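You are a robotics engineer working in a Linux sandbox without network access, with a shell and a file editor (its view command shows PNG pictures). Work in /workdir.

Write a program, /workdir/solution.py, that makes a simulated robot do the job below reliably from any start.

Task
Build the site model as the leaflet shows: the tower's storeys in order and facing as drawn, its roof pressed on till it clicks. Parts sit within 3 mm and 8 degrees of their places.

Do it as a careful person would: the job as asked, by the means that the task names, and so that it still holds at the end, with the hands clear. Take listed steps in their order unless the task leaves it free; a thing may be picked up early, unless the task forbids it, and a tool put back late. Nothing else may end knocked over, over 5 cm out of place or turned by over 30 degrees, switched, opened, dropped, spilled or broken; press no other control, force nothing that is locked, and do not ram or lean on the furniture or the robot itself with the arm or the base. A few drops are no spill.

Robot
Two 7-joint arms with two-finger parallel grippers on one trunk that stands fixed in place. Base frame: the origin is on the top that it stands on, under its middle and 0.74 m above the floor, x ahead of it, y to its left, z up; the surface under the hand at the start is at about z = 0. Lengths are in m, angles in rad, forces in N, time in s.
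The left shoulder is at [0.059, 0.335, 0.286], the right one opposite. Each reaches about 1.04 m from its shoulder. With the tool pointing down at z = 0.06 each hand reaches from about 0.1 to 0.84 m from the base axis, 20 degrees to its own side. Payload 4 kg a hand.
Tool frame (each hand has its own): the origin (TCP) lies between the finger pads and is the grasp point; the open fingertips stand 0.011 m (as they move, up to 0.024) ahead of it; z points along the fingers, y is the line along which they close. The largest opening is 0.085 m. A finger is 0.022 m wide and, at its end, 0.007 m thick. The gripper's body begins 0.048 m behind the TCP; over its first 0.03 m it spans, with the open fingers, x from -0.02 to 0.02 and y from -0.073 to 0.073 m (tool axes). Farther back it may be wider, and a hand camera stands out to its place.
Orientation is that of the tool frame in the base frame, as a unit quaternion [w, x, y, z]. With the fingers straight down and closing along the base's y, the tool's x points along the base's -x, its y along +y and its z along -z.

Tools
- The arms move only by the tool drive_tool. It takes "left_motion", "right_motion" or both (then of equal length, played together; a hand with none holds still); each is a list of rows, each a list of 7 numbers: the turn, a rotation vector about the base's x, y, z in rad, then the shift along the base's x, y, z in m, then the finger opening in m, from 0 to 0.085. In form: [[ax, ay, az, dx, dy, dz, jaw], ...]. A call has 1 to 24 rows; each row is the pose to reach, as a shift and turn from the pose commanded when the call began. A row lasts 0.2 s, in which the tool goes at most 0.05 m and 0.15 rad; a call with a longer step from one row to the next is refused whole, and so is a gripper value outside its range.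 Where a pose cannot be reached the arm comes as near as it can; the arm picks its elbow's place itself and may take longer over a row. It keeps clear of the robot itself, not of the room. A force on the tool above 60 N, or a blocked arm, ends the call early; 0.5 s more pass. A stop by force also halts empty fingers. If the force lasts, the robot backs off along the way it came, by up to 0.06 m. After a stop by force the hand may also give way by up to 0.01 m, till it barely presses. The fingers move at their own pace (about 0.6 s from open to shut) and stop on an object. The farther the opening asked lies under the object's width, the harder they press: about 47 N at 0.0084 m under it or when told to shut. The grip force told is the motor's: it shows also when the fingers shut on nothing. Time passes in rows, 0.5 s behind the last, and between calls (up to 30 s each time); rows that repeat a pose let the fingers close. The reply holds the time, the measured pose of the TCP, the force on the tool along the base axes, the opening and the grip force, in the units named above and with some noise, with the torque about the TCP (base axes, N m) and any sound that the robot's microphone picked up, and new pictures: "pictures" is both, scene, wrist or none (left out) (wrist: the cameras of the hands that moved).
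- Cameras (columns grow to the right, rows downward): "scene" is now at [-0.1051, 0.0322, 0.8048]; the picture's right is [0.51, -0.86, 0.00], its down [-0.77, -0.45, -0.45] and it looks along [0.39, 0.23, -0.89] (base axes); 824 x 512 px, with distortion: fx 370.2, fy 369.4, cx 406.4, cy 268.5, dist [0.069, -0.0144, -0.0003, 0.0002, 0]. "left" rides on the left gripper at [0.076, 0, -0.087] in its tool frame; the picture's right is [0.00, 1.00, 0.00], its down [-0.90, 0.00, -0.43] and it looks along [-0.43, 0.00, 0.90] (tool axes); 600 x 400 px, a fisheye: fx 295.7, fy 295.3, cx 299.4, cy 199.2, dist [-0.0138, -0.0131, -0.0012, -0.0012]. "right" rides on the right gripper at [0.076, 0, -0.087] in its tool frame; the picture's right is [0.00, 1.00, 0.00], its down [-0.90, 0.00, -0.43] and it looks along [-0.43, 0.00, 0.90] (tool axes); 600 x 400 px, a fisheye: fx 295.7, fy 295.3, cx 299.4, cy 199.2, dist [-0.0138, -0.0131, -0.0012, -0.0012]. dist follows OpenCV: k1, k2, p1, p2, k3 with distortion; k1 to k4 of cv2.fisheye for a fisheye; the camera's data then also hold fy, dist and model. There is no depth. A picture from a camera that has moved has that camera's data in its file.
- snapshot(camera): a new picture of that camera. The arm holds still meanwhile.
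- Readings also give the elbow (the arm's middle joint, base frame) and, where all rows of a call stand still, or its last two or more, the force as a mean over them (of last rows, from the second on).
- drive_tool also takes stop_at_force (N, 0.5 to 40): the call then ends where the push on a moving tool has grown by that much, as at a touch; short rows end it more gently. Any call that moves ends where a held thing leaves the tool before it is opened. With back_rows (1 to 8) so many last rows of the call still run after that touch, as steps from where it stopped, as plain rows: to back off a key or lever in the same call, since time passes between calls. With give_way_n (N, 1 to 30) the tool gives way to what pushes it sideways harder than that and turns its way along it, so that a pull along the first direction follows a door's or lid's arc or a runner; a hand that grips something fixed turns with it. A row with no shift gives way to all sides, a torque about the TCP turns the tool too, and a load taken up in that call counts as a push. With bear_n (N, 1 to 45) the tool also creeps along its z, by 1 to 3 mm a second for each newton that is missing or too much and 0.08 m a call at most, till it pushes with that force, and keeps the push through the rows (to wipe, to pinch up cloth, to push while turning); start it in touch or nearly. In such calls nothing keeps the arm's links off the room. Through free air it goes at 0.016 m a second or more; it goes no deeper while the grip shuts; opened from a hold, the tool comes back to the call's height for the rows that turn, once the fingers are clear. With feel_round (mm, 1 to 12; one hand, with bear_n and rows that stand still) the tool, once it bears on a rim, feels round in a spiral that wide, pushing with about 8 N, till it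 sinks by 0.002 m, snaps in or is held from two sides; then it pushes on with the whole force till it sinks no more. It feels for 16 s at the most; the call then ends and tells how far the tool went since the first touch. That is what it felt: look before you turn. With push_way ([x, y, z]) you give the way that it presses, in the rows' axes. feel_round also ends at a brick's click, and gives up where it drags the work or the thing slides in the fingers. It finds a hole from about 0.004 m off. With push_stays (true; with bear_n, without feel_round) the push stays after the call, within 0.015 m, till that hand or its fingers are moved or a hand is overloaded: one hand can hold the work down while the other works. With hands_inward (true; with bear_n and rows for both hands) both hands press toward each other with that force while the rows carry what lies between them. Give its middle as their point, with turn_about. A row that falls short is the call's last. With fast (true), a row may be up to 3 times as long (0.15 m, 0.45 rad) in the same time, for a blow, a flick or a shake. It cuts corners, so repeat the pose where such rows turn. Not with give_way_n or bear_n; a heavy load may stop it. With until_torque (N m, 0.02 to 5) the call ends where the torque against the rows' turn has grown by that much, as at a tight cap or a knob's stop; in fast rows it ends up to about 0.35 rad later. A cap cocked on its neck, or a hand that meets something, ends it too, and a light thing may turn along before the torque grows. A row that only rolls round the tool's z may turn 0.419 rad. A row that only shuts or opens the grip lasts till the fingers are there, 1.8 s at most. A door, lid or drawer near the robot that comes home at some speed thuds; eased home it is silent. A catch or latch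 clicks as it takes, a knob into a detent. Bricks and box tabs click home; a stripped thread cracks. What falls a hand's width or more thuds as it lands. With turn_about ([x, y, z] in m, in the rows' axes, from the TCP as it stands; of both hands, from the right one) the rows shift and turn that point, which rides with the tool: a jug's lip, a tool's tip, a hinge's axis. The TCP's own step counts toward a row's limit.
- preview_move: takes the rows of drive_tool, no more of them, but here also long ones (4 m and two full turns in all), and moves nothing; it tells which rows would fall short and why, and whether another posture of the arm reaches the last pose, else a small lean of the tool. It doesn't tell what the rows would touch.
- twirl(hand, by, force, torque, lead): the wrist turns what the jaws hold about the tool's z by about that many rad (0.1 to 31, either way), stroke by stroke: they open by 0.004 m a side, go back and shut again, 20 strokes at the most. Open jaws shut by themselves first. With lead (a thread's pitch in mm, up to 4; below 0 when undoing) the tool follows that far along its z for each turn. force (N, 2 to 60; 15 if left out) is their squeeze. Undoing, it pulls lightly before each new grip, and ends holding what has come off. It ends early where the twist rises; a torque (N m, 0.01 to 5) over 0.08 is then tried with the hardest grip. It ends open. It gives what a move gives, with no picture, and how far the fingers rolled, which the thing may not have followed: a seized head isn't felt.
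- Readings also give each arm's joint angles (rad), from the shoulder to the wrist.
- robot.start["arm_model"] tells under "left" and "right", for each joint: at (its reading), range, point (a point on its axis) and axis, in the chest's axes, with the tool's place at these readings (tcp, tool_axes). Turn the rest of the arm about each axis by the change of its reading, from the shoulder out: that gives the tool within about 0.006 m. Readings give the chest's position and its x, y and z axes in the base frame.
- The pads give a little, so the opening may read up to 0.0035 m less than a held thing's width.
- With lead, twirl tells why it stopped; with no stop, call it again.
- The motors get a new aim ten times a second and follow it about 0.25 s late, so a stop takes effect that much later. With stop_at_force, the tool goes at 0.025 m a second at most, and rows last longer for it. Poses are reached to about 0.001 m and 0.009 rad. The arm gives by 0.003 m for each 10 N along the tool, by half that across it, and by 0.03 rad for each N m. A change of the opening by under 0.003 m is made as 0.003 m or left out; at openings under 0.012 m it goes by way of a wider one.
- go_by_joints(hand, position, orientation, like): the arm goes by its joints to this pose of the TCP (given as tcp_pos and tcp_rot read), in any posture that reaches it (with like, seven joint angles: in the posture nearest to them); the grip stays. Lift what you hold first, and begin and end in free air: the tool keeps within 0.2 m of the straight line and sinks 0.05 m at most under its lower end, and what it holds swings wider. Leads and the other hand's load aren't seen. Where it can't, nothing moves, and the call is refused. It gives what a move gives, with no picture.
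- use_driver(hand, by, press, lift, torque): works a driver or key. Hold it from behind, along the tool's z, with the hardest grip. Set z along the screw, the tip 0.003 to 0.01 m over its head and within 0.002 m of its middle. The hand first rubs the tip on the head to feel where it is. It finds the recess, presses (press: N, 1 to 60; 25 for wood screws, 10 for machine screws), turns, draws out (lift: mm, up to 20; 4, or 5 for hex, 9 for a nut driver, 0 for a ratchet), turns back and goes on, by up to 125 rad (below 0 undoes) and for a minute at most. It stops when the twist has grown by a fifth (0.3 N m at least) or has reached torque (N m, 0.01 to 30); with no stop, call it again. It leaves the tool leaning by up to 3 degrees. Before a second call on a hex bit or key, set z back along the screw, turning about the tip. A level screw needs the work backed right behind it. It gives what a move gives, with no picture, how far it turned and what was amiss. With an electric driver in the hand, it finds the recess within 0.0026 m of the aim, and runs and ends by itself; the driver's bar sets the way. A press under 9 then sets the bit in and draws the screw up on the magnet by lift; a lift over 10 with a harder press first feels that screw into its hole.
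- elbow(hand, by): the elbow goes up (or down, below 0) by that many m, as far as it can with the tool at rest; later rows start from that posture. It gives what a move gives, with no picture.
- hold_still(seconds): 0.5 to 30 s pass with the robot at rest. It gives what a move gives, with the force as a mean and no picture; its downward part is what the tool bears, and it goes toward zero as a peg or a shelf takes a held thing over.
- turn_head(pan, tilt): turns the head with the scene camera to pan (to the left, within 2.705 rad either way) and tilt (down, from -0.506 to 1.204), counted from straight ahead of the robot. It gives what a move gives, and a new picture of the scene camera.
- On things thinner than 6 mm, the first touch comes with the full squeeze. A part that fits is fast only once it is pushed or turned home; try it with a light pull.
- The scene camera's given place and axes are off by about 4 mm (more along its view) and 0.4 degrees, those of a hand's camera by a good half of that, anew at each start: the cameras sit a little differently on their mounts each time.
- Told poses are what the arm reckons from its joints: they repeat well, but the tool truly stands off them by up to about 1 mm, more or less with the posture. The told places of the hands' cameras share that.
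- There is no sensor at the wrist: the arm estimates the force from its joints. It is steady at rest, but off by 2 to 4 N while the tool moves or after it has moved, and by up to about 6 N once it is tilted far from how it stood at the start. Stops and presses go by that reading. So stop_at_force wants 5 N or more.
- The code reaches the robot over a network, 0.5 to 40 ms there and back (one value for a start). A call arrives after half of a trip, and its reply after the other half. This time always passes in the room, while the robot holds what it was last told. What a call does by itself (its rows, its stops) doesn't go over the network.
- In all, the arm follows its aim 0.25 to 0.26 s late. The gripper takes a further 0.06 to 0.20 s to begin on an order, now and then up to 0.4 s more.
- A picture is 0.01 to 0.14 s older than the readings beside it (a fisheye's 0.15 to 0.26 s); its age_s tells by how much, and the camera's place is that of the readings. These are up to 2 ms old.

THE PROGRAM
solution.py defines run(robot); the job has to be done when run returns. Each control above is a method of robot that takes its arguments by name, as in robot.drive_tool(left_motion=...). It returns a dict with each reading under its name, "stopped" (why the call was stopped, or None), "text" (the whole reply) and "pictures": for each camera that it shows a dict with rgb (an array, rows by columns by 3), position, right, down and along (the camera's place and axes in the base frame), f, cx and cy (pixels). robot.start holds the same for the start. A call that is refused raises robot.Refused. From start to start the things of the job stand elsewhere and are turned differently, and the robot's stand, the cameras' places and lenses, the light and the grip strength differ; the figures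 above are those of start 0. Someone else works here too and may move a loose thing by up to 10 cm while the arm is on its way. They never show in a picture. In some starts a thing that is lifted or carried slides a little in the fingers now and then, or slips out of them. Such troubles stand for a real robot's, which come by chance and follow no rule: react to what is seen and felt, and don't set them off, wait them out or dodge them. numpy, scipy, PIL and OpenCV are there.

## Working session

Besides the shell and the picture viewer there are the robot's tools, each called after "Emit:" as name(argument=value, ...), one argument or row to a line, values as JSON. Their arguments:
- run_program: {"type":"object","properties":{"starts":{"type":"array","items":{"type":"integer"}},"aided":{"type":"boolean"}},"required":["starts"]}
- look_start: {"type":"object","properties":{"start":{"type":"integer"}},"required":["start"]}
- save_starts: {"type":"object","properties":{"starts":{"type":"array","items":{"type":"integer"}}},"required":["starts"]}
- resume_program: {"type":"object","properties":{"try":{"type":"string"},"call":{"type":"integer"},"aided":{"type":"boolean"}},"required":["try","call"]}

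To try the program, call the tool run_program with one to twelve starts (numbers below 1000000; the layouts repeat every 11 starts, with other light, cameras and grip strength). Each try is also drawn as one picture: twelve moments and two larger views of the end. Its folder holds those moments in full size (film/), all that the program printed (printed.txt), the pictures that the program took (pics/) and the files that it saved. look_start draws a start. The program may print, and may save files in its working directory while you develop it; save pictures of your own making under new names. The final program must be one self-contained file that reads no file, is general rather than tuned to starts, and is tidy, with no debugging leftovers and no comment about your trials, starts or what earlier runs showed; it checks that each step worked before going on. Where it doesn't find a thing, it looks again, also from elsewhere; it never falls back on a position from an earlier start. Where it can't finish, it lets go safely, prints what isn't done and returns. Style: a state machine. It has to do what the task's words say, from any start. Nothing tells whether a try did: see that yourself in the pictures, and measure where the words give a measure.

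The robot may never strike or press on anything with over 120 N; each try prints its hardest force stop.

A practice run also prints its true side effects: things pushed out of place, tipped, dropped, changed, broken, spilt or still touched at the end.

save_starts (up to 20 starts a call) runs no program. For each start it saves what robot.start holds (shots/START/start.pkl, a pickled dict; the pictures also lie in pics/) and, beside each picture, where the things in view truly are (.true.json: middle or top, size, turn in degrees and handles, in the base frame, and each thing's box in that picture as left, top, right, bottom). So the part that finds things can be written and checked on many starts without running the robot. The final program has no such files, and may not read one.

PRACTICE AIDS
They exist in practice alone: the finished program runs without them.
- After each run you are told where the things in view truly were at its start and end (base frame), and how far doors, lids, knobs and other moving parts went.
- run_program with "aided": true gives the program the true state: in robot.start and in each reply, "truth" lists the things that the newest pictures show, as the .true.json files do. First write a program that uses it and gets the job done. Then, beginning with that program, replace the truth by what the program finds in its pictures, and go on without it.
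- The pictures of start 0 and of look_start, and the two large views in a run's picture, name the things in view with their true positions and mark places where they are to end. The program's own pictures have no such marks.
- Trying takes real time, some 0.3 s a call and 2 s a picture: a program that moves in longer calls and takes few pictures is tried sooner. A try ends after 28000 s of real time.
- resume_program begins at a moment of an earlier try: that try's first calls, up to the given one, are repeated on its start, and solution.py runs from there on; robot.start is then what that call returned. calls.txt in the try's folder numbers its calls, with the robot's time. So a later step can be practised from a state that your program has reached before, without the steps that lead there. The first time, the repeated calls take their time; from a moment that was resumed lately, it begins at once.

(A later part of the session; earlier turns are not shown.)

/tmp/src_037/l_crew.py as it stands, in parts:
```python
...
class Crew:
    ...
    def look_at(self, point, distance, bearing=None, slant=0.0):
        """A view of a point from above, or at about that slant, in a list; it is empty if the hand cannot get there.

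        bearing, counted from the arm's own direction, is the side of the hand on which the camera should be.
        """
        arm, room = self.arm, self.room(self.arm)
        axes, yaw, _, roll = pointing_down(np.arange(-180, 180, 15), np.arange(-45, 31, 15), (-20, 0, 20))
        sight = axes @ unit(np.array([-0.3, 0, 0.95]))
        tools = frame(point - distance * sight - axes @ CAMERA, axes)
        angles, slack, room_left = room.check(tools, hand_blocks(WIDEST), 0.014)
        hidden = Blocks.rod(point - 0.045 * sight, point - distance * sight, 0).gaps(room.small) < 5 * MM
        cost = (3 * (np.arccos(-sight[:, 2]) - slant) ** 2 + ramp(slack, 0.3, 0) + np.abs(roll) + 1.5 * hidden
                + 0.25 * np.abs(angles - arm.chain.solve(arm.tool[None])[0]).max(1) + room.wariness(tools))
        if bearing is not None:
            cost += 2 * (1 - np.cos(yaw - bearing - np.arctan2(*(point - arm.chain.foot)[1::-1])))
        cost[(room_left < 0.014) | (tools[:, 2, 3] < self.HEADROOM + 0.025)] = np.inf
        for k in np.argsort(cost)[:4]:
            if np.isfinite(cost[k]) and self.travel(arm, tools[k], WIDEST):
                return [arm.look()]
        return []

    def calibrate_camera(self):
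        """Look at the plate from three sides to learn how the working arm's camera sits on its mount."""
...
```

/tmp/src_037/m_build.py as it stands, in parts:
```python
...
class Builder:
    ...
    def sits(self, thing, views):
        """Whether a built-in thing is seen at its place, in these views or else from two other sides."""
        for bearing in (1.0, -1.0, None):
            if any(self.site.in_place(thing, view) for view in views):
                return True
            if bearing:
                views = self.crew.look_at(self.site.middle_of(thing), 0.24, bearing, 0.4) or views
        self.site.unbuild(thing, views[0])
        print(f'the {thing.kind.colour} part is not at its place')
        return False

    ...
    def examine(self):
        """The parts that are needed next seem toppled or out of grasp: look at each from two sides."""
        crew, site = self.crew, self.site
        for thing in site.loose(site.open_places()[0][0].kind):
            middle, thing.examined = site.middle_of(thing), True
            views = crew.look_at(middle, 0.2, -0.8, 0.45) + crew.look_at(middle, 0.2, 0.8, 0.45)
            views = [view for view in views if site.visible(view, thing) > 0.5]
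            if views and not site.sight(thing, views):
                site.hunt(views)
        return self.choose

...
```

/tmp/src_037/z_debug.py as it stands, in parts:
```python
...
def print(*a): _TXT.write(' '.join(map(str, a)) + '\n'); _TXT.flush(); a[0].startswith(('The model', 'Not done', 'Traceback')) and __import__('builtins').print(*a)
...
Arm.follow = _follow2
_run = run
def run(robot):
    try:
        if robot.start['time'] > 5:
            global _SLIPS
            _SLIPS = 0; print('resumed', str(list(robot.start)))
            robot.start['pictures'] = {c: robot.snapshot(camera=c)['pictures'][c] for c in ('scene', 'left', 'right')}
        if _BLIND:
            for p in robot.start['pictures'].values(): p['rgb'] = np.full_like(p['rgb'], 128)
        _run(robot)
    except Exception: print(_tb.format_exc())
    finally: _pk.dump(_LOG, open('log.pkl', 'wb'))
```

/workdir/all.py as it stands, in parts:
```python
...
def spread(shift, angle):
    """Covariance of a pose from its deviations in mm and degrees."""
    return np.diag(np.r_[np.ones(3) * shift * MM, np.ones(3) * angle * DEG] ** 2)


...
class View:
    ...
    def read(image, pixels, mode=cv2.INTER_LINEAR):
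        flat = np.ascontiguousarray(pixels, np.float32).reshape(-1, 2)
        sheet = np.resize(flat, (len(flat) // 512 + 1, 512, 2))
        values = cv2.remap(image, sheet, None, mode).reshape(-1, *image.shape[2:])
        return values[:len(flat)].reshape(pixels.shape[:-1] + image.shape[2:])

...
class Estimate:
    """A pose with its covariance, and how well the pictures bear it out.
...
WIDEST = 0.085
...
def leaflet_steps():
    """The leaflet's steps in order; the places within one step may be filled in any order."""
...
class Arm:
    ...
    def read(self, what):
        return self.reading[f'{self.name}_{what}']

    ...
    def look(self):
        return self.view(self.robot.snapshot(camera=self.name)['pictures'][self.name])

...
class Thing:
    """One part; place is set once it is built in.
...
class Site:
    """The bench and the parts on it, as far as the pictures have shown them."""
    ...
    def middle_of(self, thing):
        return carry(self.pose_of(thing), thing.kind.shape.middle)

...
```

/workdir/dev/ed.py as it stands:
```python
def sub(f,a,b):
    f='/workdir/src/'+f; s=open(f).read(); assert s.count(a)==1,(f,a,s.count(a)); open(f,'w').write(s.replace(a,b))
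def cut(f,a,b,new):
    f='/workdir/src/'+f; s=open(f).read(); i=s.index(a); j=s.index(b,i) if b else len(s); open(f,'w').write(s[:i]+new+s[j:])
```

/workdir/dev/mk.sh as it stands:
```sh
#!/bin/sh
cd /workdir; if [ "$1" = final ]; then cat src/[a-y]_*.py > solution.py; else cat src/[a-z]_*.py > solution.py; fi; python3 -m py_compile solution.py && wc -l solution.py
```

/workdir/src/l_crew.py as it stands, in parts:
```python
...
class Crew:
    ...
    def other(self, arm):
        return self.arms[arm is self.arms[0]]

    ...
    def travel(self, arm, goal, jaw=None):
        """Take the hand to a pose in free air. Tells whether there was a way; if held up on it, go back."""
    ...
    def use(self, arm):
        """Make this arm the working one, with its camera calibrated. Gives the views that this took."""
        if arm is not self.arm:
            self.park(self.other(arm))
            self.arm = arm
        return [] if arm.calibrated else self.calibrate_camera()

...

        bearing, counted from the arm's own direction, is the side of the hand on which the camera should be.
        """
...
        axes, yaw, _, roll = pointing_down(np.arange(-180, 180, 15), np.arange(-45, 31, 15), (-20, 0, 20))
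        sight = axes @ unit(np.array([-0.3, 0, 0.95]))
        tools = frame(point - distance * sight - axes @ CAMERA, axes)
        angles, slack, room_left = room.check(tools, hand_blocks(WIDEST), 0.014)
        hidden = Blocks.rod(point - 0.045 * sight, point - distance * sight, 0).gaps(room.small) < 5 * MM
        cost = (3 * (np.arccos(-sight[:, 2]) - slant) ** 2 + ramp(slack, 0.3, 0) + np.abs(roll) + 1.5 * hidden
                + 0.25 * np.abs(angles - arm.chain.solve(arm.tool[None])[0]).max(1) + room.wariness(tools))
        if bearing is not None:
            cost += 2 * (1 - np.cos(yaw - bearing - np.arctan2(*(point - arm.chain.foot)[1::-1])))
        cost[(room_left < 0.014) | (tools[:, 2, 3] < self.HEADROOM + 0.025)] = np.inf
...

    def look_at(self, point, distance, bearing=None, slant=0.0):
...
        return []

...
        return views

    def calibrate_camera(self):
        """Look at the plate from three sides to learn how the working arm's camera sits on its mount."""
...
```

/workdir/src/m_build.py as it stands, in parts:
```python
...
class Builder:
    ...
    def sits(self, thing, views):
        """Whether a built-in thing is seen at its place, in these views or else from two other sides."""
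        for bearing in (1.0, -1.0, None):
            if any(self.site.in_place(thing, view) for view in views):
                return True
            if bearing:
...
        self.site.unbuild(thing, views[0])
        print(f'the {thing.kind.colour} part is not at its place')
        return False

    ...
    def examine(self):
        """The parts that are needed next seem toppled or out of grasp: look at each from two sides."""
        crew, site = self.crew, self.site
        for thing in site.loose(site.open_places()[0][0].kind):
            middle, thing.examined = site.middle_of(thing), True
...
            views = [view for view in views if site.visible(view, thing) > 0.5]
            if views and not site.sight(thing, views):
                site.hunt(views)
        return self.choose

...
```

```bash
cd /workdir && python3 - <<'E'
exec(open('dev/ed.py').read())
sub('l_crew.py','''    def look_at(self, point, distance, bearing=None, slant=0.0):
        """A view of a point from above, or at about that slant, in a list; it is empty if the hand cannot get there.

        bearing, counted from the arm's own direction, is the side of the hand on which the camera should be.
        """
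        arm, room = self.arm, self.room(self.arm)
''','''    def lookouts(self, arm, point, distance, bearing, slant):
        """The few best tool poses from which an arm's camera sees a point, at about that slant from above.

        bearing, counted from the arm's own direction, is the side of the hand on which the camera should be.
        """
        room = self.room(arm)
''')
sub('l_crew.py','''        for k in np.argsort(cost)[:4]:
            if np.isfinite(cost[k]) and self.travel(arm, tools[k], WIDEST):
                return [arm.look()]
        return []

    def calibrate_camera''','''        return [tools[k] for k in np.argsort(cost)[:4] if np.isfinite(cost[k])]

    def look_at(self, point, distance, bearing=None, slant=0.0):
        """The working arm's view of a point, in a list; it is empty if the hand cannot get there."""
        for tool in self.lookouts(self.arm, point, distance, bearing, slant):
            if self.travel(self.arm, tool, WIDEST):
                return [self.arm.look()]
        return []

    def look_aslant(self, point, distance, bearing):
        """A view of a point from one side, in a list: by the other arm, if the working one cannot get there."""
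        wish = point, distance, bearing, 0.45
        views = self.look_at(*wish)
        if not views and self.lookouts(self.other(self.arm), *wish):
            self.use(self.other(self.arm))
            views = self.look_at(*wish)
        return views

    def calibrate_camera''')
sub('m_build.py','self.crew.look_at(self.site.middle_of(thing), 0.24, bearing, 0.4) or views','self.crew.look_aslant(self.site.middle_of(thing), 0.24, bearing) or views')
sub('m_build.py','crew.look_at(middle, 0.2, -0.8, 0.45) + crew.look_at(middle, 0.2, 0.8, 0.45)','crew.look_aslant(middle, 0.2, -0.8) + crew.look_aslant(middle, 0.2, 0.8)')
E
sh dev/mk.sh; python3 dev/lint.py; grep -n "look_at\|look_aslant\|lookouts" src/*.py | cut -c1-170; sed -n 228,240p runs/037_start198/calls.txt
```

```text
2386 solution.py
never read: ['_']
no docstring: ['bridge_shape', 'plate_shape', 'storey', 'passable']
src/l_crew.py:109:    def lookouts(self, arm, point, distance, bearing, slant):
src/l_crew.py:127:    def look_at(self, point, distance, bearing=None, slant=0.0):
src/l_crew.py:129:        for tool in self.lookouts(self.arm, point, distance, bearing, slant):
src/l_crew.py:134:    def look_aslant(self, point, distance, bearing):
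src/l_crew.py:137:        views = self.look_at(*wish)
src/l_crew.py:138:        if not views and self.lookouts(self.other(self.arm), *wish):
src/l_crew.py:140:            views = self.look_at(*wish)
src/l_crew.py:149:            for view in self.look_at(site.bench.plate.pose[:3, 3], distance, side * bearing) if len(views) < 3 else []:
src/m_build.py:101:                views = self.crew.look_aslant(self.site.middle_of(thing), 0.24, bearing) or views
src/m_build.py:125:            views += crew.look_at(carry(bench.board, (x, side * y, 0)), 0.33)
src/m_build.py:155:            views = crew.look_aslant(middle, 0.2, -0.8) + crew.look_aslant(middle, 0.2, 0.8)
src/m_build.py:182:            for view in self.crew.look_at(carry(site.bench.board, (x, y, 0)), 0.3):
src/m_build.py:339:        views = self.crew.look_at(self.site.bench.plate.pose[:3, 3], 0.32) or [self.arm.look()]
src/m_build.py:357:        for view in self.crew.look_at(spot, 0.26) or [arm.look()]:
228 396.5 s drive_tool
229 397.6 s drive_tool
230 399.3 s drive_tool
231 400.2 s elbow
232 402.4 s drive_tool
233 404.6 s drive_tool
234 404.6 s snapshot
235 408.1 s drive_tool
236 408.1 s snapshot
237 413.0 s drive_tool
238 413.0 s snapshot
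239 416.7 s drive_tool
240 416.7 s snapshot
```

Emit:
resume_program(
  try="runs/037_start200",
  call=36,
  aided=true,
)

```text
start 200: the program ran to its end; ended at 659 s after 352 calls; force stops 0; side effects: none; picture: runs/039_start200/film.png
truly, at the start (base frame, m): orange storey block middle [0.329, -0.168, 0.019], turned -90.0 degrees; white storey block middle [0.23, -0.145, 0.019], turned -47.0 degrees; teal storey block middle [0.01, -0.168, 0.011], turned 127.0 degrees; white storey block middle [0.406, -0.159, 0.017], turned 71.0 degrees; blue storey block middle [0.374, -0.035, 0.019], turned -90.0 degrees; market hall middle [0.376, -0.316, 0.027], turned 3.0 degrees; planetarium dome middle [0.356, -0.636, 0.029], turned -162.0 degrees; foot bridge middle [0.387, -0.392, 0.017], turned 28.0 degrees; model tree middle [0.062, -0.494, 0.024], turned 102.0 degrees; model tree middle [0.17, -0.589, 0.032], turned 141.0 degrees; model tree middle [-0.02, -0.429, 0.024], turned 134.0 degrees; tower roof middle [0.183, -0.002, 0.021], turned -94.0 degrees; control board leaflet middle [0.572, -0.125, 0.133], turned -90.0 degrees; site model leaflet middle [0.559, -0.599, 0.133], turned -86.0 degrees; site plate middle [0.236, -0.35, 0.077], turned -90.0 degrees; model kit board middle [0.273, -0.35, 0.009], turned -90.0 degrees
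truly, at the end (base frame, m): orange storey block middle [0.258, -0.293, 0.04], turned -90.0 degrees; white storey block middle [0.258, -0.305, 0.106], turned -90.0 degrees; teal storey block middle [0.258, -0.283, 0.084], turned 90.0 degrees; white storey block middle [0.258, -0.304, 0.062], turned -90.0 degrees; blue storey block middle [0.258, -0.283, 0.128], turned 90.0 degrees; market hall middle [0.282, -0.416, 0.048], turned 90.0 degrees; planetarium dome middle [0.192, -0.434, 0.05], turned 91.0 degrees; foot bridge middle [0.191, -0.354, 0.048], turned -90.0 degrees; model tree middle [0.18, -0.292, 0.053], turned -90.0 degrees; model tree middle [0.18, -0.251, 0.053], turned -75.0 degrees; model tree middle [0.231, -0.39, 0.053], turned -101.0 degrees; tower roof middle [0.258, -0.293, 0.157], turned 90.0 degrees; drop off tray middle [0.458, 0.27, 0.03], turned -90.0 degrees
The model is built.
```

Emit:
resume_program(
  try="runs/037_start198",
  call=236,
  aided=true,
)

```text
start 198: the program ran to its end; ended at 869 s after 269 calls; force stops 0; side effects: none; picture: runs/040_start198/film.png
truly, at the start (base frame, m): orange storey block middle [0.454, 0.495, 0.018], turned -25.0 degrees; white storey block middle [0.038, 0.484, 0.011], turned 36.0 degrees; teal storey block middle [0.14, 0.466, 0.011], turned -33.0 degrees; white storey block middle [0.292, 0.484, 0.019], turned 8.0 degrees; blue storey block middle [0.358, 0.645, 0.017], turned -61.0 degrees; market hall middle [0.419, 0.177, 0.027], turned 14.0 degrees; planetarium dome middle [0.181, -0.014, 0.026], turned -174.0 degrees; foot bridge middle [0.414, 0.329, 0.017], turned -85.0 degrees; model tree middle [0.218, 0.095, 0.032], turned -82.0 degrees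; model tree middle [0.111, 0.169, 0.024], turned 159.0 degrees; model tree middle [0.158, 0.088, 0.024], turned 121.0 degrees; tower roof middle [0.229, 0.621, 0.025], turned 172.0 degrees; site model leaflet middle [0.602, 0.044, 0.133], turned -88.0 degrees; control board leaflet middle [0.622, 0.525, 0.133], turned -90.0 degrees; site plate middle [0.286, 0.3, 0.077], turned -90.0 degrees; model kit board middle [0.323, 0.3, 0.009], turned -90.0 degrees
truly, at the end (base frame, m): orange storey block middle [0.307, 0.357, 0.04], turned -90.0 degrees; white storey block middle [0.038, 0.484, 0.011], turned 36.0 degrees; teal storey block middle [0.486, 0.515, 0.011], turned 28.0 degrees; white storey block middle [0.307, 0.346, 0.062], turned -90.0 degrees; blue storey block middle [0.358, 0.645, 0.017], turned -61.0 degrees; market hall middle [0.331, 0.234, 0.048], turned -90.0 degrees; planetarium dome middle [0.243, 0.215, 0.05], turned -150.0 degrees; foot bridge middle [0.24, 0.296, 0.048], turned -90.0 degrees; model tree middle [0.229, 0.358, 0.053], turned 164.0 degrees; model tree middle [0.281, 0.26, 0.053], turned -170.0 degrees; model tree middle [0.229, 0.401, 0.053], turned -45.0 degrees; tower roof middle [0.229, 0.621, 0.025], turned 172.0 degrees
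Not done: orange storey, white storey, teal storey, white storey, blue storey, roof
```

```bash
cd /workdir; tail -22 runs/039_start200/debug.txt | cut -c1-150; echo ------; cut -c1-170 runs/040_start198/debug.txt | head -150
```

```text
[598.7] grip (cpu 0.1) opening 29.9 force 41
[605.6] carry_over (cpu 0.4)  q [ 1.2  1.  -0.2  0.7  0.1  1.5  0.2]
    feel 6: True [ 0.08 -0.01  1.74  0.28 -0.07 -0.15] F [2.3, -0.6, 2.1]
    #87 in place red: True off [-0.03 -0.02  1.3  -0.4   0.03 -0.11] m0.89 s55
[621.7] choose (cpu 0.0) 
    feel 8: True [-0.12 -0.2   1.27  0.16 -0.   -0.14] F [2.6, -1.0, 2.4]
      ~ heard: snap
    #89 in place red: True off [ 0.24 -0.19  0.33 -0.52 -0.08 -0.13] m0.89 s47
[621.7] press (cpu 0.5) 
[636.7] choose (cpu 0.0) 
    #90 in place yellow: True off [-0.23 -0.59 -0.33 -0.53 -0.09  0.22] m0.87 s38
    #90 in place purple: True off [-0.2   1.06 -0.29 -0.63  0.07  0.45] m0.69 s33
    #90 in place pink: False off [-0.25  0.28  0.13 -0.48 -0.22 -0.62] m0.48 s32
    #91 in place pink: True off [-0.3   0.21  0.19  0.2  -0.07  0.12] m0.61 s35
    #91 in place green: True off [ 0.01 -0.15 -0.04 -2.23  2.09  0.15] m0.93 s15
    #91 in place green: True off [-0.04  0.01 -0.04 -1.43 -1.37 -0.01] m0.78 s12
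    #91 in place red: True off [-0.07 -0.24 -0.07  0.1   0.07 -0.17] m0.88 s24
    #91 in place green: True off [ 0.17 -0.02 -0.26  0.77  0.12 -0.06] m1.00 s16
[636.7] inspect (cpu 5.1) 
[652.9] retreat (cpu 0.1) 
The model is built.
[658.8] report (cpu 0.0) 
------
resumed ['stopped', 'text', 'time', 'left_tcp_pos', 'left_tcp_rot', 'left_contact_force', 'left_torque', 'left_opening', 'left_grip_force', 'left_joint angles', 'left_elb
[408.1] find_bench (cpu 0.8) 
[417.0] survey (cpu 35.2) mount [-1.27  2.91  2.94 -0.34  0.28  0.12]
    yellow [332. 235.  49.] yaw 90 tilt 0 m0.86 c0.86
    purple [243. 216.  53.] yaw 29 tilt 7 m0.72 c0.85
    pink [240. 297.  47.] yaw 89 tilt 5 m0.71 c0.69
    green [229. 401.  54.] yaw 8 tilt 1 m0.94 c0.68
    green [280. 259.  53.] yaw 9 tilt 3 m0.86 c0.73
    green [229. 359.  55.] yaw 0 tilt 4 m0.91 c0.62
    teal [486. 515.  12.] yaw 27 tilt 0 m0.67 c0.56
    blue [358. 645.  17.] yaw -61 tilt 9 m0.74 c0.63
    red [228. 621.  26.] yaw -8 tilt 0 m0.84 c0.70
    white [ 38. 484.  12.] yaw 37 tilt 1 m0.93 c0.97
[445.4] choose (cpu 0.5) >>> yellow left cost 2.3 w58 tilt 7 direct at [332. 235.  49.] up 1.00
[445.4] reach (cpu 8.6) m0.80 c0.96 q [-0.   0.4 -0.4  2.2  0.1  0.8 -0.5]
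    #11 confirm True [-0.15 -0.22  0.36  0.26  1.39 -0.39] m0.82 c0.88
[477.8] grip (cpu 0.2) opening 58.0 force 35
    elbow [ 0.   0.4 -0.4] -> [ 0.   0.4 -0.4] tool [-0.1  0.  -0.2 -0.   0.1 -0. ] F [1.5, 0.4, 0.8] 
[492.9] carry_over (cpu 0.0)  q [ 0.   0.4 -0.3  2.2  0.2  0.6 -0.5]
    feel 6: True [ 1.09 -0.22  0.87 -0.1  -0.12  0.1 ] F [4.0, 0.3, 1.6]
    #15 in place yellow: True off [-0.27 -0.13  0.27  0.57  0.39 -0.04] m0.94 s121
[503.4] choose (cpu 1.1) >>> purple right cost 3.2 w50 tilt 7 direct at [243. 216.  53.] up 0.99
    elbow [ 0.   0.4 -0.4] -> [ 0.   0.4 -0.4] tool [-0.2  0.  -0.2  0.   0.   0. ] F [-0.1, 0.1, -0.4] 
    elbow [ 1.1  0.7 -0.4] -> [ 1.2  0.7 -0.1] tool [0.1 0.  0.3 0.  0.  0. ] F [-1.5, -0.3, 1.0] 
    elbow [ 0.9  1.  -0.6] -> [ 1.   1.  -0.1] tool [-0.1  0.2  0.  -0.1  0.   0. ] F [-2.6, 0.5, 0.2] 
[503.4] reach (cpu 9.2) m0.74 c0.79 q [ 1.4  0.8  0.3  1.3 -0.2  1.1 -0. ]
    #20 confirm True [-0.23 -0.07 -0.42  0.28 -0.5  -0.28] m0.60 c0.64
[531.2] grip (cpu 0.2) opening 50.0 force 27
[545.9] carry_over (cpu 0.1)  q [1.3 0.9 0.1 1.2 0.  1.2 0.8]
    feel 6: True [-0.11 -0.12  0.12 -0.09  0.05  0.09] F [-0.9, 0.1, 0.7]
    #23 in place purple: True off [ 0.41 -0.58 -1.13  0.05 -0.63 -0.2 ] m0.73 s65
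[557.1] choose (cpu 0.5) >>> pink right cost 2.0 w18 tilt 0 direct at [240. 297.  47.] up 1.00
[557.1] reach (cpu 1.0) m0.68 c0.80 q [ 1.3  1.   0.1  0.8 -0.2  1.3  0.4]
    #25 confirm True [ 0.62 -1.61 -0.44 -2.31  0.26  0.58] m0.51 c0.86
[560.2] grip (cpu 0.2) opening 18.1 force 38
[567.7] carry_over (cpu 0.1)  q [ 1.3  1.   0.1  1.  -0.1  1.1  0.4]
    SLID inhand [ 4.08 -0.81 -5.24 -0.2   2.7   0.21] m0.85 SLID
    feel 6: True [ 0.    0.23  0.29  0.07 -0.25 -0.05] F [-0.6, 0.2, 1.8]
    #28 in place pink: True off [-0.16  0.24  0.98 -0.07 -0.19 -0.01] m0.78 s60
[578.2] choose (cpu 5.5) >>> green right cost 1.6 w24 tilt 15 direct at [229. 401.  54.] up 1.00
    elbow [1.4 1.1 0.4] -> [1.4 1.1 0.4] tool [ 0.5 -0.1 -0.4 -0.1 -0.   0.1] F [-0.8, -0.4, 1.1] 
[578.2] reach (cpu 0.6) m0.92 c0.00 q [ 1.4  1.1  0.5  0.6 -0.6  1.3 -2.2]
    #30 confirm True [ 0.08 -0.01  0.63  0.44  0.27  0.02] m0.68 c0.56
[591.0] grip (cpu 0.1) opening 23.2 force 26
    elbow [1.4 1.2 0.5] -> [1.3 1.2 0.3] tool [0.3 0.1 0.3 0.  0.  0. ] F [-1.2, -0.6, -0.2] 
[598.3] carry_over (cpu 0.0)  q [ 1.3  1.2  0.3  0.6 -0.5  1.3 -2.2]
    feel 6: True [-0.03  0.39 -0.01  0.2  -0.07 -0.17] F [0.2, 0.2, 0.9]
    #33 in place green: True off [-0.01  0.05 -0.11 -0.55  0.01 -0.02] m0.91 s28
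[608.9] choose (cpu 4.6) >>> green right cost 1.3 w24 tilt 22 direct at [280. 259.  53.] up 1.00
[608.9] reach (cpu 0.8) m0.86 c0.00 q [ 1.   1.1  0.1  0.6 -0.4  1.6 -1.1]
    #35 confirm True [ 0.16 -0.08 -0.23  0.36  0.04  0.09] m0.85 c0.37
[618.3] grip (cpu 0.1) opening 23.7 force 27
[625.4] carry_over (cpu 0.0)  q [ 1.1  1.1  0.1  0.7 -0.4  1.5 -1. ]
    feel 6: True [-0.4   0.5  -0.49  0.18  0.14  0.29] F [-0.8, 0.8, 1.9]
    #38 in place green: True off [-0.11  0.    0.32 -1.2   2.66 -0.09] m0.87 s28
[634.9] choose (cpu 1.4) >>> green right cost 1.2 w24 tilt 29 direct at [229. 359.  55.] up 1.00
[634.9] reach (cpu 0.7) m0.68 c0.00 q [ 1.4  0.8  0.3  1.4 -0.9  0.5 -2.1]
    #40 confirm True [0.2  0.17 0.42 0.07 0.24 0.12] m0.67 c0.61
[641.9] grip (cpu 0.1) opening 23.2 force 27
[649.2] carry_over (cpu 0.0)  q [ 1.4  0.8  0.3  1.4 -0.8  0.5 -2.2]
    SLID inhand [ 1.72  0.9   2.73 -0.24 -0.47  0.18] m0.75 SLID
    feel 6: True [-0.09  0.19 -0.05 -0.26 -0.18 -0.11] F [-1.8, 0.5, 0.4]
    #44 in place green: True off [-0.18  0.01 -0.16  0.12  0.27  0.01] m0.71 s24
[661.0] choose (cpu 0.0) 
    elbow [1.5 0.8 0.4] -> [1.4 0.8 0.2] tool [ 0.   0.2  0.3  0.1 -0.1 -0. ] F [-2.9, -0.2, 0.3] 
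[661.0] search (cpu 1.0) lacking []
[670.6] choose (cpu 0.5) 
    elbow [ 0.7  1.1 -0.6] -> [ 0.8  1.1 -0.3] tool [-0.8  0.4 -0.8 -0.  -0.  -0.1] F [-1.2, 0.2, -0.3] 
[670.6] examine (cpu 1.2) 
[680.2] choose (cpu 0.0) 
    elbow [ 0.6  1.2 -0.6] -> [ 0.7  1.2 -0.3] tool [-0.7 -0.4 -0.5  0.   0.   0. ] F [-1.8, -1.0, 0.0] 
    elbow [ 0.8  0.8 -0.4] -> [ 0.9  0.7 -0.3] tool [-0.1  0.5  0.1 -0.2  0.   0.1] F [-0.8, 0.8, -1.8] 
search: the orange storey is not to be found
[710.4] recover (cpu 0.2) lacking ['orange storey']
[715.7] choose (cpu 0.0) 
    elbow [-0.6  0.2 -0.4] -> [-0.6  0.2 -0.4] tool [-0.1  0.1  0.  -0.   0.   0.1] F [0.8, 1.9, 0.4] 
    elbow [ 0.2  0.2 -1. ] -> [ 0.4  0.2 -0.7] tool [-0.3  0.1  0.   0.   0.   0. ] F [1.6, 0.7, 0.0] 
    elbow [ 0.2  0.5 -0.5] -> [ 0.4  0.4 -0.2] tool [-0.2 -0.1  0.1  0.   0.   0. ] F [-0.2, 0.1, 0.3] 
    elbow [-0.3  0.3  0.5] -> [-0.3  0.3  0.5] tool [ 0.1 -0.2  0.2  0.1  0.1 -0.2] F [0.8, 0.0, 0.6] 
    elbow [-0.4  0.4  0.6] -> [-0.6  0.4  0.4] tool [ 0.8 -0.3  0.5  0.   0.   0. ] F [1.5, -0.8, 0.8] 
search: the orange storey is not to be found
[761.2] recover (cpu 0.1) lacking ['orange storey']
[766.5] choose (cpu 0.0) 
    elbow [0.9 0.3 0.6] -> [0.9 0.3 0.6] tool [ 0.1  0.1  0.1  0.2 -0.  -0. ] F [-0.4, 1.9, 1.0] 
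    elbow [ 0.9  1.3 -0.9] -> [ 1.1  1.2 -0.3] tool [-0.1  0.2 -0.3 -0.4 -0.   0.1] F [-1.6, -1.1, -0.1] 
    elbow [ 0.8  0.8 -0.4] -> [ 0.9  0.7 -0.3] tool [-0.5  0.   0.  -0.3  0.3  0.1] F [-1.8, 0.6, -1.8] 
search: the orange storey is not to be found
[805.9] recover (cpu 0.2) lacking ['orange storey']
[811.2] choose (cpu 0.0) 
    elbow [-0.7  0.2 -0.4] -> [-0.7  0.2 -0.4] tool [ 0.1  0.  -0.1  0.   0.   0. ] F [1.9, 0.4, 0.4] 
    elbow [ 0.2  0.2 -1. ] -> [ 0.4  0.2 -0.7] tool [ 0.   0.2 -0.4  0.1  0.1 -0. ] F [1.0, 0.0, 0.5] 
    elbow [ 0.2  0.5 -0.5] -> [ 0.4  0.4 -0.2] tool [-0.3 -0.1  0.2 -0.1 -0.1  0. ] F [-0.5, 0.9, 0.7] 
    elbow [-0.2  0.3  0.5] -> [-0.2  0.3  0.5] tool [ 0.  -0.1  0.3  0.   0.   0. ] F [1.3, -0.3, -0.1] 
    elbow [-0.4  0.4  0.6] -> [-0.6  0.4  0.4] tool [0.  0.4 0.4 0.  0.  0. ] F [1.8, -0.7, 0.8] 
search: the orange storey is not to be found
[858.9] recover (cpu 0.1) lacking ['orange storey']
[864.2] give_up (cpu 0.0) 
    elbow [0.9 0.3 0.6] -> [0.9 0.3 0.6] tool [0.1 0.  0.1 0.  0.  0. ] F [-1.0, 1.9, 0.9] 
[864.2] retreat (cpu 0.0) 
Not done: orange storey, white storey, teal storey, white storey, blue storey, roof
[868.6] report (cpu 0.0) 
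```

```bash
cd /workdir && python3 - <<'E'
exec(open('dev/ed.py').read())
sub('z_debug.py','''_run = run
''','''_BUILT = 8
_hunt = Site.hunt
def _hunt2(self, views):
    if _RESUMED[0] and not self.things:
        for place in [p for st in self.steps for p in st][:_BUILT]:
            t = Thing(self.kinds[place.kind], Estimate(self.bench.plate.pose @ place.pose, spread(1, 1))); t.place = place; self.things.append(t)
    return _hunt(self, views)
Site.hunt = _hunt2
_RESUMED = [False]
_run = run
''')
sub('z_debug.py',"_SLIPS = 0; print(","_SLIPS = 0; _RESUMED[0] = True; print(")
E
sh dev/mk.sh; python3 - <<'E'
exec(open('/workdir/dev/lg.py').read())
print([p.kind for st in leaflet_steps() for p in st])
E
```

```text
2395 solution.py
['hall', 'dome', 'bridge', 'tree', 'tree', 'tree', 'orange storey', 'white storey', 'teal storey', 'white storey', 'blue storey', 'roof']
```

Emit:
resume_program(
  try="runs/037_start198",
  call=236,
  aided=true,
)

```text
start 198: the program ran to its end; ended at 741 s after 209 calls; force stops 0; side effects: none; picture: runs/041_start198/film.png
truly, at the start (base frame, m): orange storey block middle [0.454, 0.495, 0.018], turned -25.0 degrees; white storey block middle [0.038, 0.484, 0.011], turned 36.0 degrees; teal storey block middle [0.14, 0.466, 0.011], turned -33.0 degrees; white storey block middle [0.292, 0.484, 0.019], turned 8.0 degrees; blue storey block middle [0.358, 0.645, 0.017], turned -61.0 degrees; market hall middle [0.419, 0.177, 0.027], turned 14.0 degrees; planetarium dome middle [0.181, -0.014, 0.026], turned -174.0 degrees; foot bridge middle [0.414, 0.329, 0.017], turned -85.0 degrees; model tree middle [0.218, 0.095, 0.032], turned -82.0 degrees; model tree middle [0.111, 0.169, 0.024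], turned 159.0 degrees; model tree middle [0.158, 0.088, 0.024], turned 121.0 degrees; tower roof middle [0.229, 0.621, 0.025], turned 172.0 degrees; site model leaflet middle [0.602, 0.044, 0.133], turned -88.0 degrees; control board leaflet middle [0.622, 0.525, 0.133], turned -90.0 degrees; site plate middle [0.286, 0.3, 0.077], turned -90.0 degrees; model kit board middle [0.323, 0.3, 0.009], turned -90.0 degrees
truly, at the end (base frame, m): orange storey block middle [0.308, 0.357, 0.04], turned -90.0 degrees; white storey block middle [0.308, 0.346, 0.106], turned -90.0 degrees; teal storey block middle [0.308, 0.368, 0.084], turned 90.0 degrees; white storey block middle [0.308, 0.346, 0.062], turned -90.0 degrees; blue storey block middle [0.308, 0.368, 0.128], turned 90.0 degrees; market hall middle [0.332, 0.234, 0.048], turned -90.0 degrees; planetarium dome middle [0.242, 0.215, 0.05], turned 150.0 degrees; foot bridge middle [0.241, 0.296, 0.048], turned -90.0 degrees; model tree middle [0.23, 0.358, 0.053], turned 162.0 degrees; model tree middle [0.281, 0.26, 0.053], turned -171.0 degrees; model tree middle [0.23, 0.401, 0.053], turned -45.0 degrees; tower roof middle [0.308, 0.357, 0.157], turned 90.0 degrees
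The model is built.
```

```bash
cd /workdir; sh dev/brief.sh runs/041_start198 170; grep ">>>" runs/041_start198/debug.txt | cut -c1-150; cat src/a_geometry.py src/b_kit.py
```

```text
resumed ['stopped', 'text', 'time', 'left_tcp_pos', 'left_tcp_rot', 'left_contact_force', 'left_torque', 'left_opening', 'left_grip_force', 'left_joint angles', 'left_elb
[455.2] examine (cpu 2.1) teal [486. 515.  13.] up -1.00 m0.83
[464.8] choose (cpu 1.2) >>> teal left cost 69.2 w42 tilt 172 STAGE [0.33 0.08 0.03] at [486. 515.  13.] up -1.00
[490.1] choose (cpu 3.7) >>> teal left cost 15.2 w42 tilt 120 STAGE [0.34 0.08 0.04] at [328.  81.  20.] up -1.00
align: the plate is not in sight
[562.8] recover (cpu 0.0) lacking []
[562.8] put_aside (cpu 0.2) 
    SLID inhand [-4.83 -0.17  6.48 -0.21 -2.27 -0.13] m0.97 SLID
      ~ heard: thud / stopped in row 5 (right hand): the held thing left the tool; the commanded pose is now the measured one
carry_over: the part slipped out of the fingers
[589.9] recover (cpu 0.3) lacking []
The model is built.
[444.6] choose (cpu 0.4) >>> teal left cost 5.1 w42 tilt -7 direct at [486. 515.  12.] up 1.00
[464.8] choose (cpu 1.2) >>> teal left cost 69.2 w42 tilt 172 STAGE [0.33 0.08 0.03] at [486. 515.  13.] up -1.00
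[490.1] choose (cpu 3.7) >>> teal left cost 15.2 w42 tilt 120 STAGE [0.34 0.08 0.04] at [328.  81.  20.] up -1.00
[517.3] choose (cpu 0.4) >>> teal right cost 4.4 w42 tilt -45 direct at [329.  81.  38.] up 0.01
[578.5] choose (cpu 0.1) >>> teal right cost 2.6 w42 tilt -15 direct at [328.  80.  21.] up 1.00
[594.3] choose (cpu 0.1) >>> teal right cost 2.7 w42 tilt -15 direct at [332.  85.  20.] up 1.00
[619.8] choose (cpu 0.4) >>> white left cost 5.2 w58 tilt 29 direct at [ 38. 484.  12.] up 1.00
[658.2] choose (cpu 0.4) >>> blue left cost 2.5 w58 tilt 7 direct at [357. 645.  18.] up 0.98
[695.5] choose (cpu 0.2) >>> red left cost 3.8 w34 tilt 0 direct at [228. 620.  26.] up 1.00
"""Build the site model as its leaflet shows: hall, dome, bridge, trees, the tower's five storeys, and the roof.

The parts and the plate are found by fitting their shapes to the pictures of the hands' cameras. For each part a grip
is chosen that serves both where it lies and at its place; failing that, it is set down on the way and taken anew.
It is aimed over its seat by pictures that show both, lowered by touch, and looked at once more after it is let go.
The job itself is the state machine Builder, at the end of the file. Lengths are in m unless mm are named.
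"""

from functools import cached_property
from itertools import combinations, product

import cv2
import numpy as np
from scipy.optimize import least_squares
from scipy.spatial import ConvexHull
from scipy.spatial.transform import Rotation

MM = 1e-3
DEG = np.pi / 180
X, Y, Z = np.eye(3)


# ------------------------------------------------------------------ geometry

def turn(vector):
    """Rotation matrix (or matrices) of a rotation vector."""
    return Rotation.from_rotvec(vector).as_matrix()


def turn_vector(matrix):
    return Rotation.from_matrix(matrix).as_rotvec()


def frame(place=(0, 0, 0), axes=np.eye(3)):
    """Homogeneous pose (or poses)."""
    place, axes = np.asarray(place, float), np.asarray(axes, float)
    pose = np.zeros(np.broadcast_shapes(place.shape[:-1], axes.shape[:-2]) + (4, 4))
    pose[..., :3, :3], pose[..., :3, 3], pose[..., 3, 3] = axes, place, 1
    return pose


def inverse(pose):
    back = np.swapaxes(pose[..., :3, :3], -1, -2)
    return frame(-(back @ pose[..., :3, 3:])[..., 0], back)


def carry(pose, points):
    """Points of a body, brought to where the body stands."""
    points = np.asarray(points, float)
    if points.ndim == 1:
        return pose[..., :3, :3] @ points + pose[..., :3, 3]
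    return points @ np.swapaxes(pose[..., :3, :3], -1, -2) + pose[..., None, :3, 3]


def shifted(pose, shift):
    return frame(pose[..., :3, 3] + shift, pose[..., :3, :3])


def nudged(pose, step):
    """The pose after a shift step[:3] and a turn step[3:] about its own origin."""
    return frame(pose[:3, 3] + step[:3], turn(step[3:]) @ pose[:3, :3])


def difference(pose, origin):
    """The step with which nudged() brings origin to pose."""
    return np.r_[pose[:3, 3] - origin[:3, 3], turn_vector(pose[:3, :3] @ origin[:3, :3].T)]


def levelled(pose, z):
    """The pose set level, at the height z."""
    return frame((*pose[:2, 3], z), turn(Z * np.arctan2(pose[1, 0], pose[0, 0])))


def unit(vectors):
    return vectors / (np.linalg.norm(vectors, axis=-1, keepdims=True) + 1e-12)


def spread(shift, angle):
    """Covariance of a pose from its deviations in mm and degrees."""
    return np.diag(np.r_[np.ones(3) * shift * MM, np.ones(3) * angle * DEG] ** 2)


def batches(items, most):
    """The items in batches of about equal size, none over most."""
    return np.array_split(items, len(items) // most + 1)


def box(xs, ys, zs):
    return np.array([(x, y, z) for x in xs for y in ys for z in zs], float)


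def ring(radius, z, centre=(0, 0), sides=32):
    angle = np.arange(sides) * 2 * np.pi / sides
    return np.c_[centre[0] + radius * np.cos(angle), centre[1] + radius * np.sin(angle), np.full(sides, z)]


def lathe(profile, centre=(0, 0), sides=32):
    return np.vstack([ring(radius, z, centre, sides) for radius, z in profile])


def patch(xs, ys, z):
    return np.array([(xs[0], ys[0], z), (xs[1], ys[0], z), (xs[1], ys[1], z), (xs[0], ys[1], z)], float)


def along(start, end, pitch):
    """Evenly spread points between two ends, about pitch apart."""
    count = max(1, int(round(np.linalg.norm(end - start) / pitch)))
    return start + (end - start) * ((np.arange(count) + 0.5) / count)[:, None]


# ------------------------------------------------------------------ the kit

class Shape:
    """A body for the eye: convex solids with flat marks, each given as (colour, points in mm).

    The outline of a mark runs anticlockwise as seen from outside.
    """

    SMOOTH, CREASE, MARK = range(3)

    def __init__(self, solids, marks=(), pitch=2.0):
        self.hulls = [ConvexHull(points * MM) for _, points in solids]
        self.planes = [np.unique(hull.equations.round(7), axis=0) for hull in self.hulls]
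        self.corners = np.vstack([hull.points[hull.vertices] for hull in self.hulls])
        self.low, self.high = self.corners.min(0), self.corners.max(0)
        self.middle = (self.low + self.high) / 2
        self.radius = np.linalg.norm(self.corners - self.middle, axis=1).max()
        marks = [(colour, np.asarray(outline, float) * MM) for colour, outline in marks]
        edges, skin = [], []
        for (colour, _), hull in zip(solids, self.hulls):
            alike = [planes for (other, _), planes in zip(solids, self.planes) if other == colour]
            edges += self._solid_edges(colour, hull, alike, pitch * MM)
            skin += self._solid_skin(colour, hull, marks, 2 * pitch * MM)
        for colour, outline in marks:
            edges += self._mark_edges(colour, outline, pitch * MM)
        (self.edge_at, self.edge_way, self.edge_faces, self.edge_out, self.edge_length,
         self.edge_kind, self.edge_colour) = map(np.array, zip(*edges))
        at, normal, colour = map(np.array, zip(*skin))
        bare = ~self._within(self.planes, at + 0.2 * MM * normal)
        self.skin_at, self.skin_normal, self.skin_colour = at[bare], normal[bare], colour[bare]

    @staticmethod
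    def _within(solids, points):
        return np.any([(points @ planes[:, :3].T + planes[:, 3]).max(1) < 0 for planes in solids], 0)

    def _solid_edges(self, colour, hull, alike, pitch):
        """Points on the solid's edges, save where it lies flush against a solid of the same colour."""
        normals = hull.equations[:, :3]
        for face, (corners, neighbours) in enumerate(zip(hull.simplices, hull.neighbors)):
            for k, other in enumerate(neighbours):
                bend = normals[face] @ normals[other]
                if other < face or bend > 0.99999:
                    continue
                start, end = hull.points[np.delete(corners, k)]
                points = along(start, end, pitch)
                kind = self.CREASE if bend < 0.8 else self.SMOOTH
                beside = 0.3 * MM * (normals[face] - normals[other])
                flush = self._within(alike, points + beside) | self._within(alike, points - beside)
                for point in points[~flush | (abs(bend) >= 0.1)]:
                    yield (point, unit(end - start), normals[[face, other]], unit(normals[face] + normals[other]),
                           np.linalg.norm(end - start) / len(points), kind, colour)

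    def _mark_edges(self, colour, outline, pitch):
        """Points on the outline of a mark, clear of its corners."""
        normal = unit(np.cross(outline[1] - outline[0], outline[2] - outline[1]))
        for start, end in zip(outline, np.roll(outline, -1, 0)):
            way, length = unit(end - start), np.linalg.norm(end - start)
            margin = way * min(0.5 * pitch, 0.25 * length)
            points = along(start + margin, end - margin, pitch)
            for point in points:
                yield point, way, (normal, normal), np.cross(way, normal), length / len(points), self.MARK, colour

    @staticmethod
    def _solid_skin(colour, hull, marks, pitch):
        """Points spread evenly over the solid's faces, each with its normal and colour."""
        corners = hull.points[hull.simplices]
        areas = np.linalg.norm(np.cross(corners[:, 1] - corners[:, 0], corners[:, 2] - corners[:, 0]), axis=1) / 2
        ticks = np.arange(0.5, areas.sum() / pitch ** 2) * pitch ** 2
        face = np.searchsorted(np.cumsum(areas), ticks)
        depth = np.sqrt((np.cumsum(areas)[face] - ticks) / areas[face])[:, None]
        side = (np.arange(len(face)) * 0.618034 % 1)[:, None]
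        a, b, c = corners[face].transpose(1, 0, 2)
        points = a + depth * (b - a + side * (c - b))
        colours = np.full(len(points), colour, object)
        for mark_colour, outline in marks:
            sides = np.roll(outline, -1, 0) - outline
            normal = unit(np.cross(sides[0], sides[1]))
            inside = (np.einsum('nkj,kj->nk', points[:, None] - outline, np.cross(sides, normal)) < 0).all(1)
            colours[inside & (np.abs((points - outline[0]) @ normal) < MM)] = mark_colour
        return zip(points, hull.equations[face, :3], colours)

    def hides(self, eye, points):
        """Which of the points (body frame) lie behind the body as seen from the eye."""
        hidden = np.zeros(len(points), bool)
        for planes in self.planes:
            at_eye = planes[:, :3] @ eye + planes[:, 3] + 0.15 * MM
            at_point = points @ planes[:, :3].T + planes[:, 3] + 0.15 * MM
            crossing = at_eye / (at_eye - at_point + 1e-15)
            enters = np.where((at_eye > 0) & (at_point <= 0), crossing, 0).max(1)
            leaves = np.where((at_eye <= 0) & (at_point > 0), crossing, 1).min(1)
            hidden |= (enters < leaves) & ~((at_eye > 0) & (at_point > 0)).any(1)
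        return hidden


def window(facing, wall, left, right, low, high):
    """A pane in the upright wall that faces the given way (degrees), wall mm from the middle."""
    pane = np.array([(wall, left, low), (wall, right, low), (wall, right, high), (wall, left, high)])
    return 'dark', pane @ turn(Z * facing * DEG).T


def storey_shape(colour, width, hole, terrace):
    """A storey with two rows of windows; its hole for the tower's core lies that far along x, off the terrace."""
    marks = [('hole', patch((hole - 9.35, hole + 9.35), (-7.33, 7.33), 22)),
             ('hole', patch((hole - 9.35, hole + 9.35), (-7.33, 7.33), 0)[::-1])]
    if terrace:
        marks.append(('lime', patch((12, 25.7), (-17.8, 17.8), 22.1)))
    for facing in (0, 90, 180, 270):
        wall, side = (width / 2, 58) if facing % 180 else (29, width)
        middles, half = (np.arange(-3, 4) * 8.0, 3.0) if side == 58 else (np.arange(-2.5, 3) * 6.9, 2.65)
        for middle in middles:
            left, right = np.clip((middle - half, middle + half), 2.1 - side / 2, side / 2 - 2.1)
            marks += [window(facing, wall + 0.1, left, right, *row) for row in ((4.2, 8.8), (13.2, 18))]
    return Shape([(colour, box((-29, 29), (-width / 2, width / 2), (0, 22)))], marks)


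def hall_shape():
    body = np.vstack([box((-29, 29), (-18, 18), (0, 23.1)), box((-29, 29), (0,), (36.6,))])
    return Shape([('yellow', body)], [window(facing, 18.1, k * 10.5 - 3, k * 10.5 + 3, 8.4, 19.7)
                                      for facing in (90, 270) for k in range(-2, 3)])


def dome_shape():
    cap = [(23.5, 19.4), (22.8, 24), (21.4, 28), (18.8, 32), (14.6, 36), (8.1, 39.3), (1.5, 41)]
    return Shape([('white', lathe([(25, 0), (25, 19.4)], sides=48)), ('purple', lathe(cap, sides=40))],
                 [window(facing, 25.1, -2.1, 2.1, 7.6, 16.3) for facing in range(0, 360, 30)])


def bridge_shape():
    arch = [(0, 17), (12, 16.5), (22, 15.1), (30, 13), (35, 9.3), (35, 0)]
    rails = [np.vstack([box((-x, x), ys, (z,)) for x, z in arch]) for ys in ((-9, -6.5), (6.5, 9))]
    holes = [('hole', outline) for x in (-24.1, 24.1)
             for outline in (ring(2.8, 7, (x, 0), 12), ring(2.8, 0, (x, 0), 12)[::-1])]
    return Shape([('pink', solid) for solid in (box((-35, 35), (-6.5, 6.5), (0, 7)), *rails)], holes, pitch=1.6)


def tree_shape():
    trunk = [(2.3, 0), (2.85, 0.8), (2.85, 18.4)]
    crown = [(4, 18.4), (11.75, 24.1), (11.75, 35.6), (7.8, 44.1), (1.8, 48)]
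    return Shape([('brown', lathe(trunk, sides=24)), ('green', lathe(crown, sides=24))], pitch=1.2)


ROOF_TOP = 15


def roof_shape():
    return Shape([('red', box((-17, 17), (-15, 15), (0, ROOF_TOP))),
                  ('white', lathe([(1.8, ROOF_TOP), (1, 34)], sides=12))], pitch=1.5)


# Places on the plate, in mm from the middle of its top; x runs along the river.
CORE, CORE_TOP = (22.0, 57.25), 117.3
HALL_SEAT, DOME_RING, SEAT_TOP = (45.9, -66.5), (-43.4, -85.4), 6.0
ABUTMENTS, ABUTMENT_TOP, PEG_TOP = ((-45.5, -28.1), (-45.5, 20.15)), 8.9, 15.7
SOCKETS, SOCKET_TOP = ((-5.15, -40.3), (-56.6, 58.35), (-56.6, 100.6)), 8.3
PLATE_SIZE, BOARD_SIZE = (160, 240, 20.2), (250, 660, 8)
PLATE_TOP = (PLATE_SIZE[2] + BOARD_SIZE[2]) * MM


def plate_shape():
    core = np.vstack([box((-7, 7), (-9, 9), (0, CORE_TOP - 3)), box((-5.4, 5.4), (-7.4, 7.4), (CORE_TOP,))])
    solids = [('white', box((-80, 80), (-120, 120), (-0.2, 0))), ('grey', core + (*CORE, 0))]
    solids += [('white', lathe([(7.1, 0), (7.1, SOCKET_TOP)], at, 20)) for at in SOCKETS]
    solids += [('white', box((-9, 9), (-6, 6), (0, ABUTMENT_TOP)) + (*at, 0)) for at in ABUTMENTS]
    marks = [('river', patch((-80, 80), (-14, 6), 0)), ('dark', patch((-27.2, -16), (9.4, 120), 0)),
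             ('lime', patch((-75, 9.6), (-115, -21.45), 0)), ('lime', patch((-75, -34.9), (33.4, 115), 0))]
    marks += [('dark', ring(3.33, SOCKET_TOP, at, 12)) for at in SOCKETS]
    return Shape(solids, marks, pitch=3.0)


def board_shape():
    return Shape([('board', box((-125, 125), (-330, 330), (-8, 0)))], pitch=8.0)
```

```bash
cd /workdir && sh dev/mk.sh final && python3 dev/lint.py; grep -n -i "truth\|debug\|pickle\|open(\|trial\|TODO\|earlier\|experiment" solution.py; grep -n "#" solution.py | grep -v "^[0-9]*:# ---" | cut -c1-160; grep -n "print(" solution.py; cp solution.py /tmp/final_v1.py; mkdir -p backup; cp -r src backup/src_v1; cp solution.py backup/final_v1.py
```

```text
2266 solution.py
never read: ['_']
no docstring: ['bridge_shape', 'plate_shape', 'storey', 'passable']
260:# Places on the plate, in mm from the middle of its top; x runs along the river.
286:# Hue in degrees, its leeway, and the least saturation of each paint.
966:STEEPEST = 62 * DEG  # the most that a hand leans
967:FINGER_GAP, RELEASE_GAP = 6.5 * MM, 3.5 * MM  # between each finger and the part, to take it and to let it go
968:SQUEEZE = 7 * MM  # how far under a part's width the fingers are told to close
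969:HOVER = 0.05  # the height from which a part is approached
970:STRADDLE = 0.013  # the opening with which the fingertips pass the roof's mast
971:SHUT, STROKE = 0.004, 0.05  # the opening with which a wedged part is pushed, and how far
1621:    HEADROOM = 0.068  # the height over which a hand travels
1622:    SWITCH = 1.2  # what it costs to change arms
1623:    WOUND = 1.2  # the angle of the third joint from which an arm is too far from the planned postures
1883:    MOST_ATTEMPTS = 30  # at one step
1884:    LAG = 1.2 * MM  # of a part's foot behind the tool, while it is dragged over a rim
1969:    # -- states
1904:                print(f'{state.__name__}: {trouble}')
1966:        print(f'the {thing.kind.colour} part is not at its place')
2065:            print(f'the {move.kind.colour} part is not where it was')
2260:            print('Not done: ' + ', '.join(missing))
2262:            print('The model is built.' if self.clicked else 'Not done: the roof is on, but it did not click.')
```

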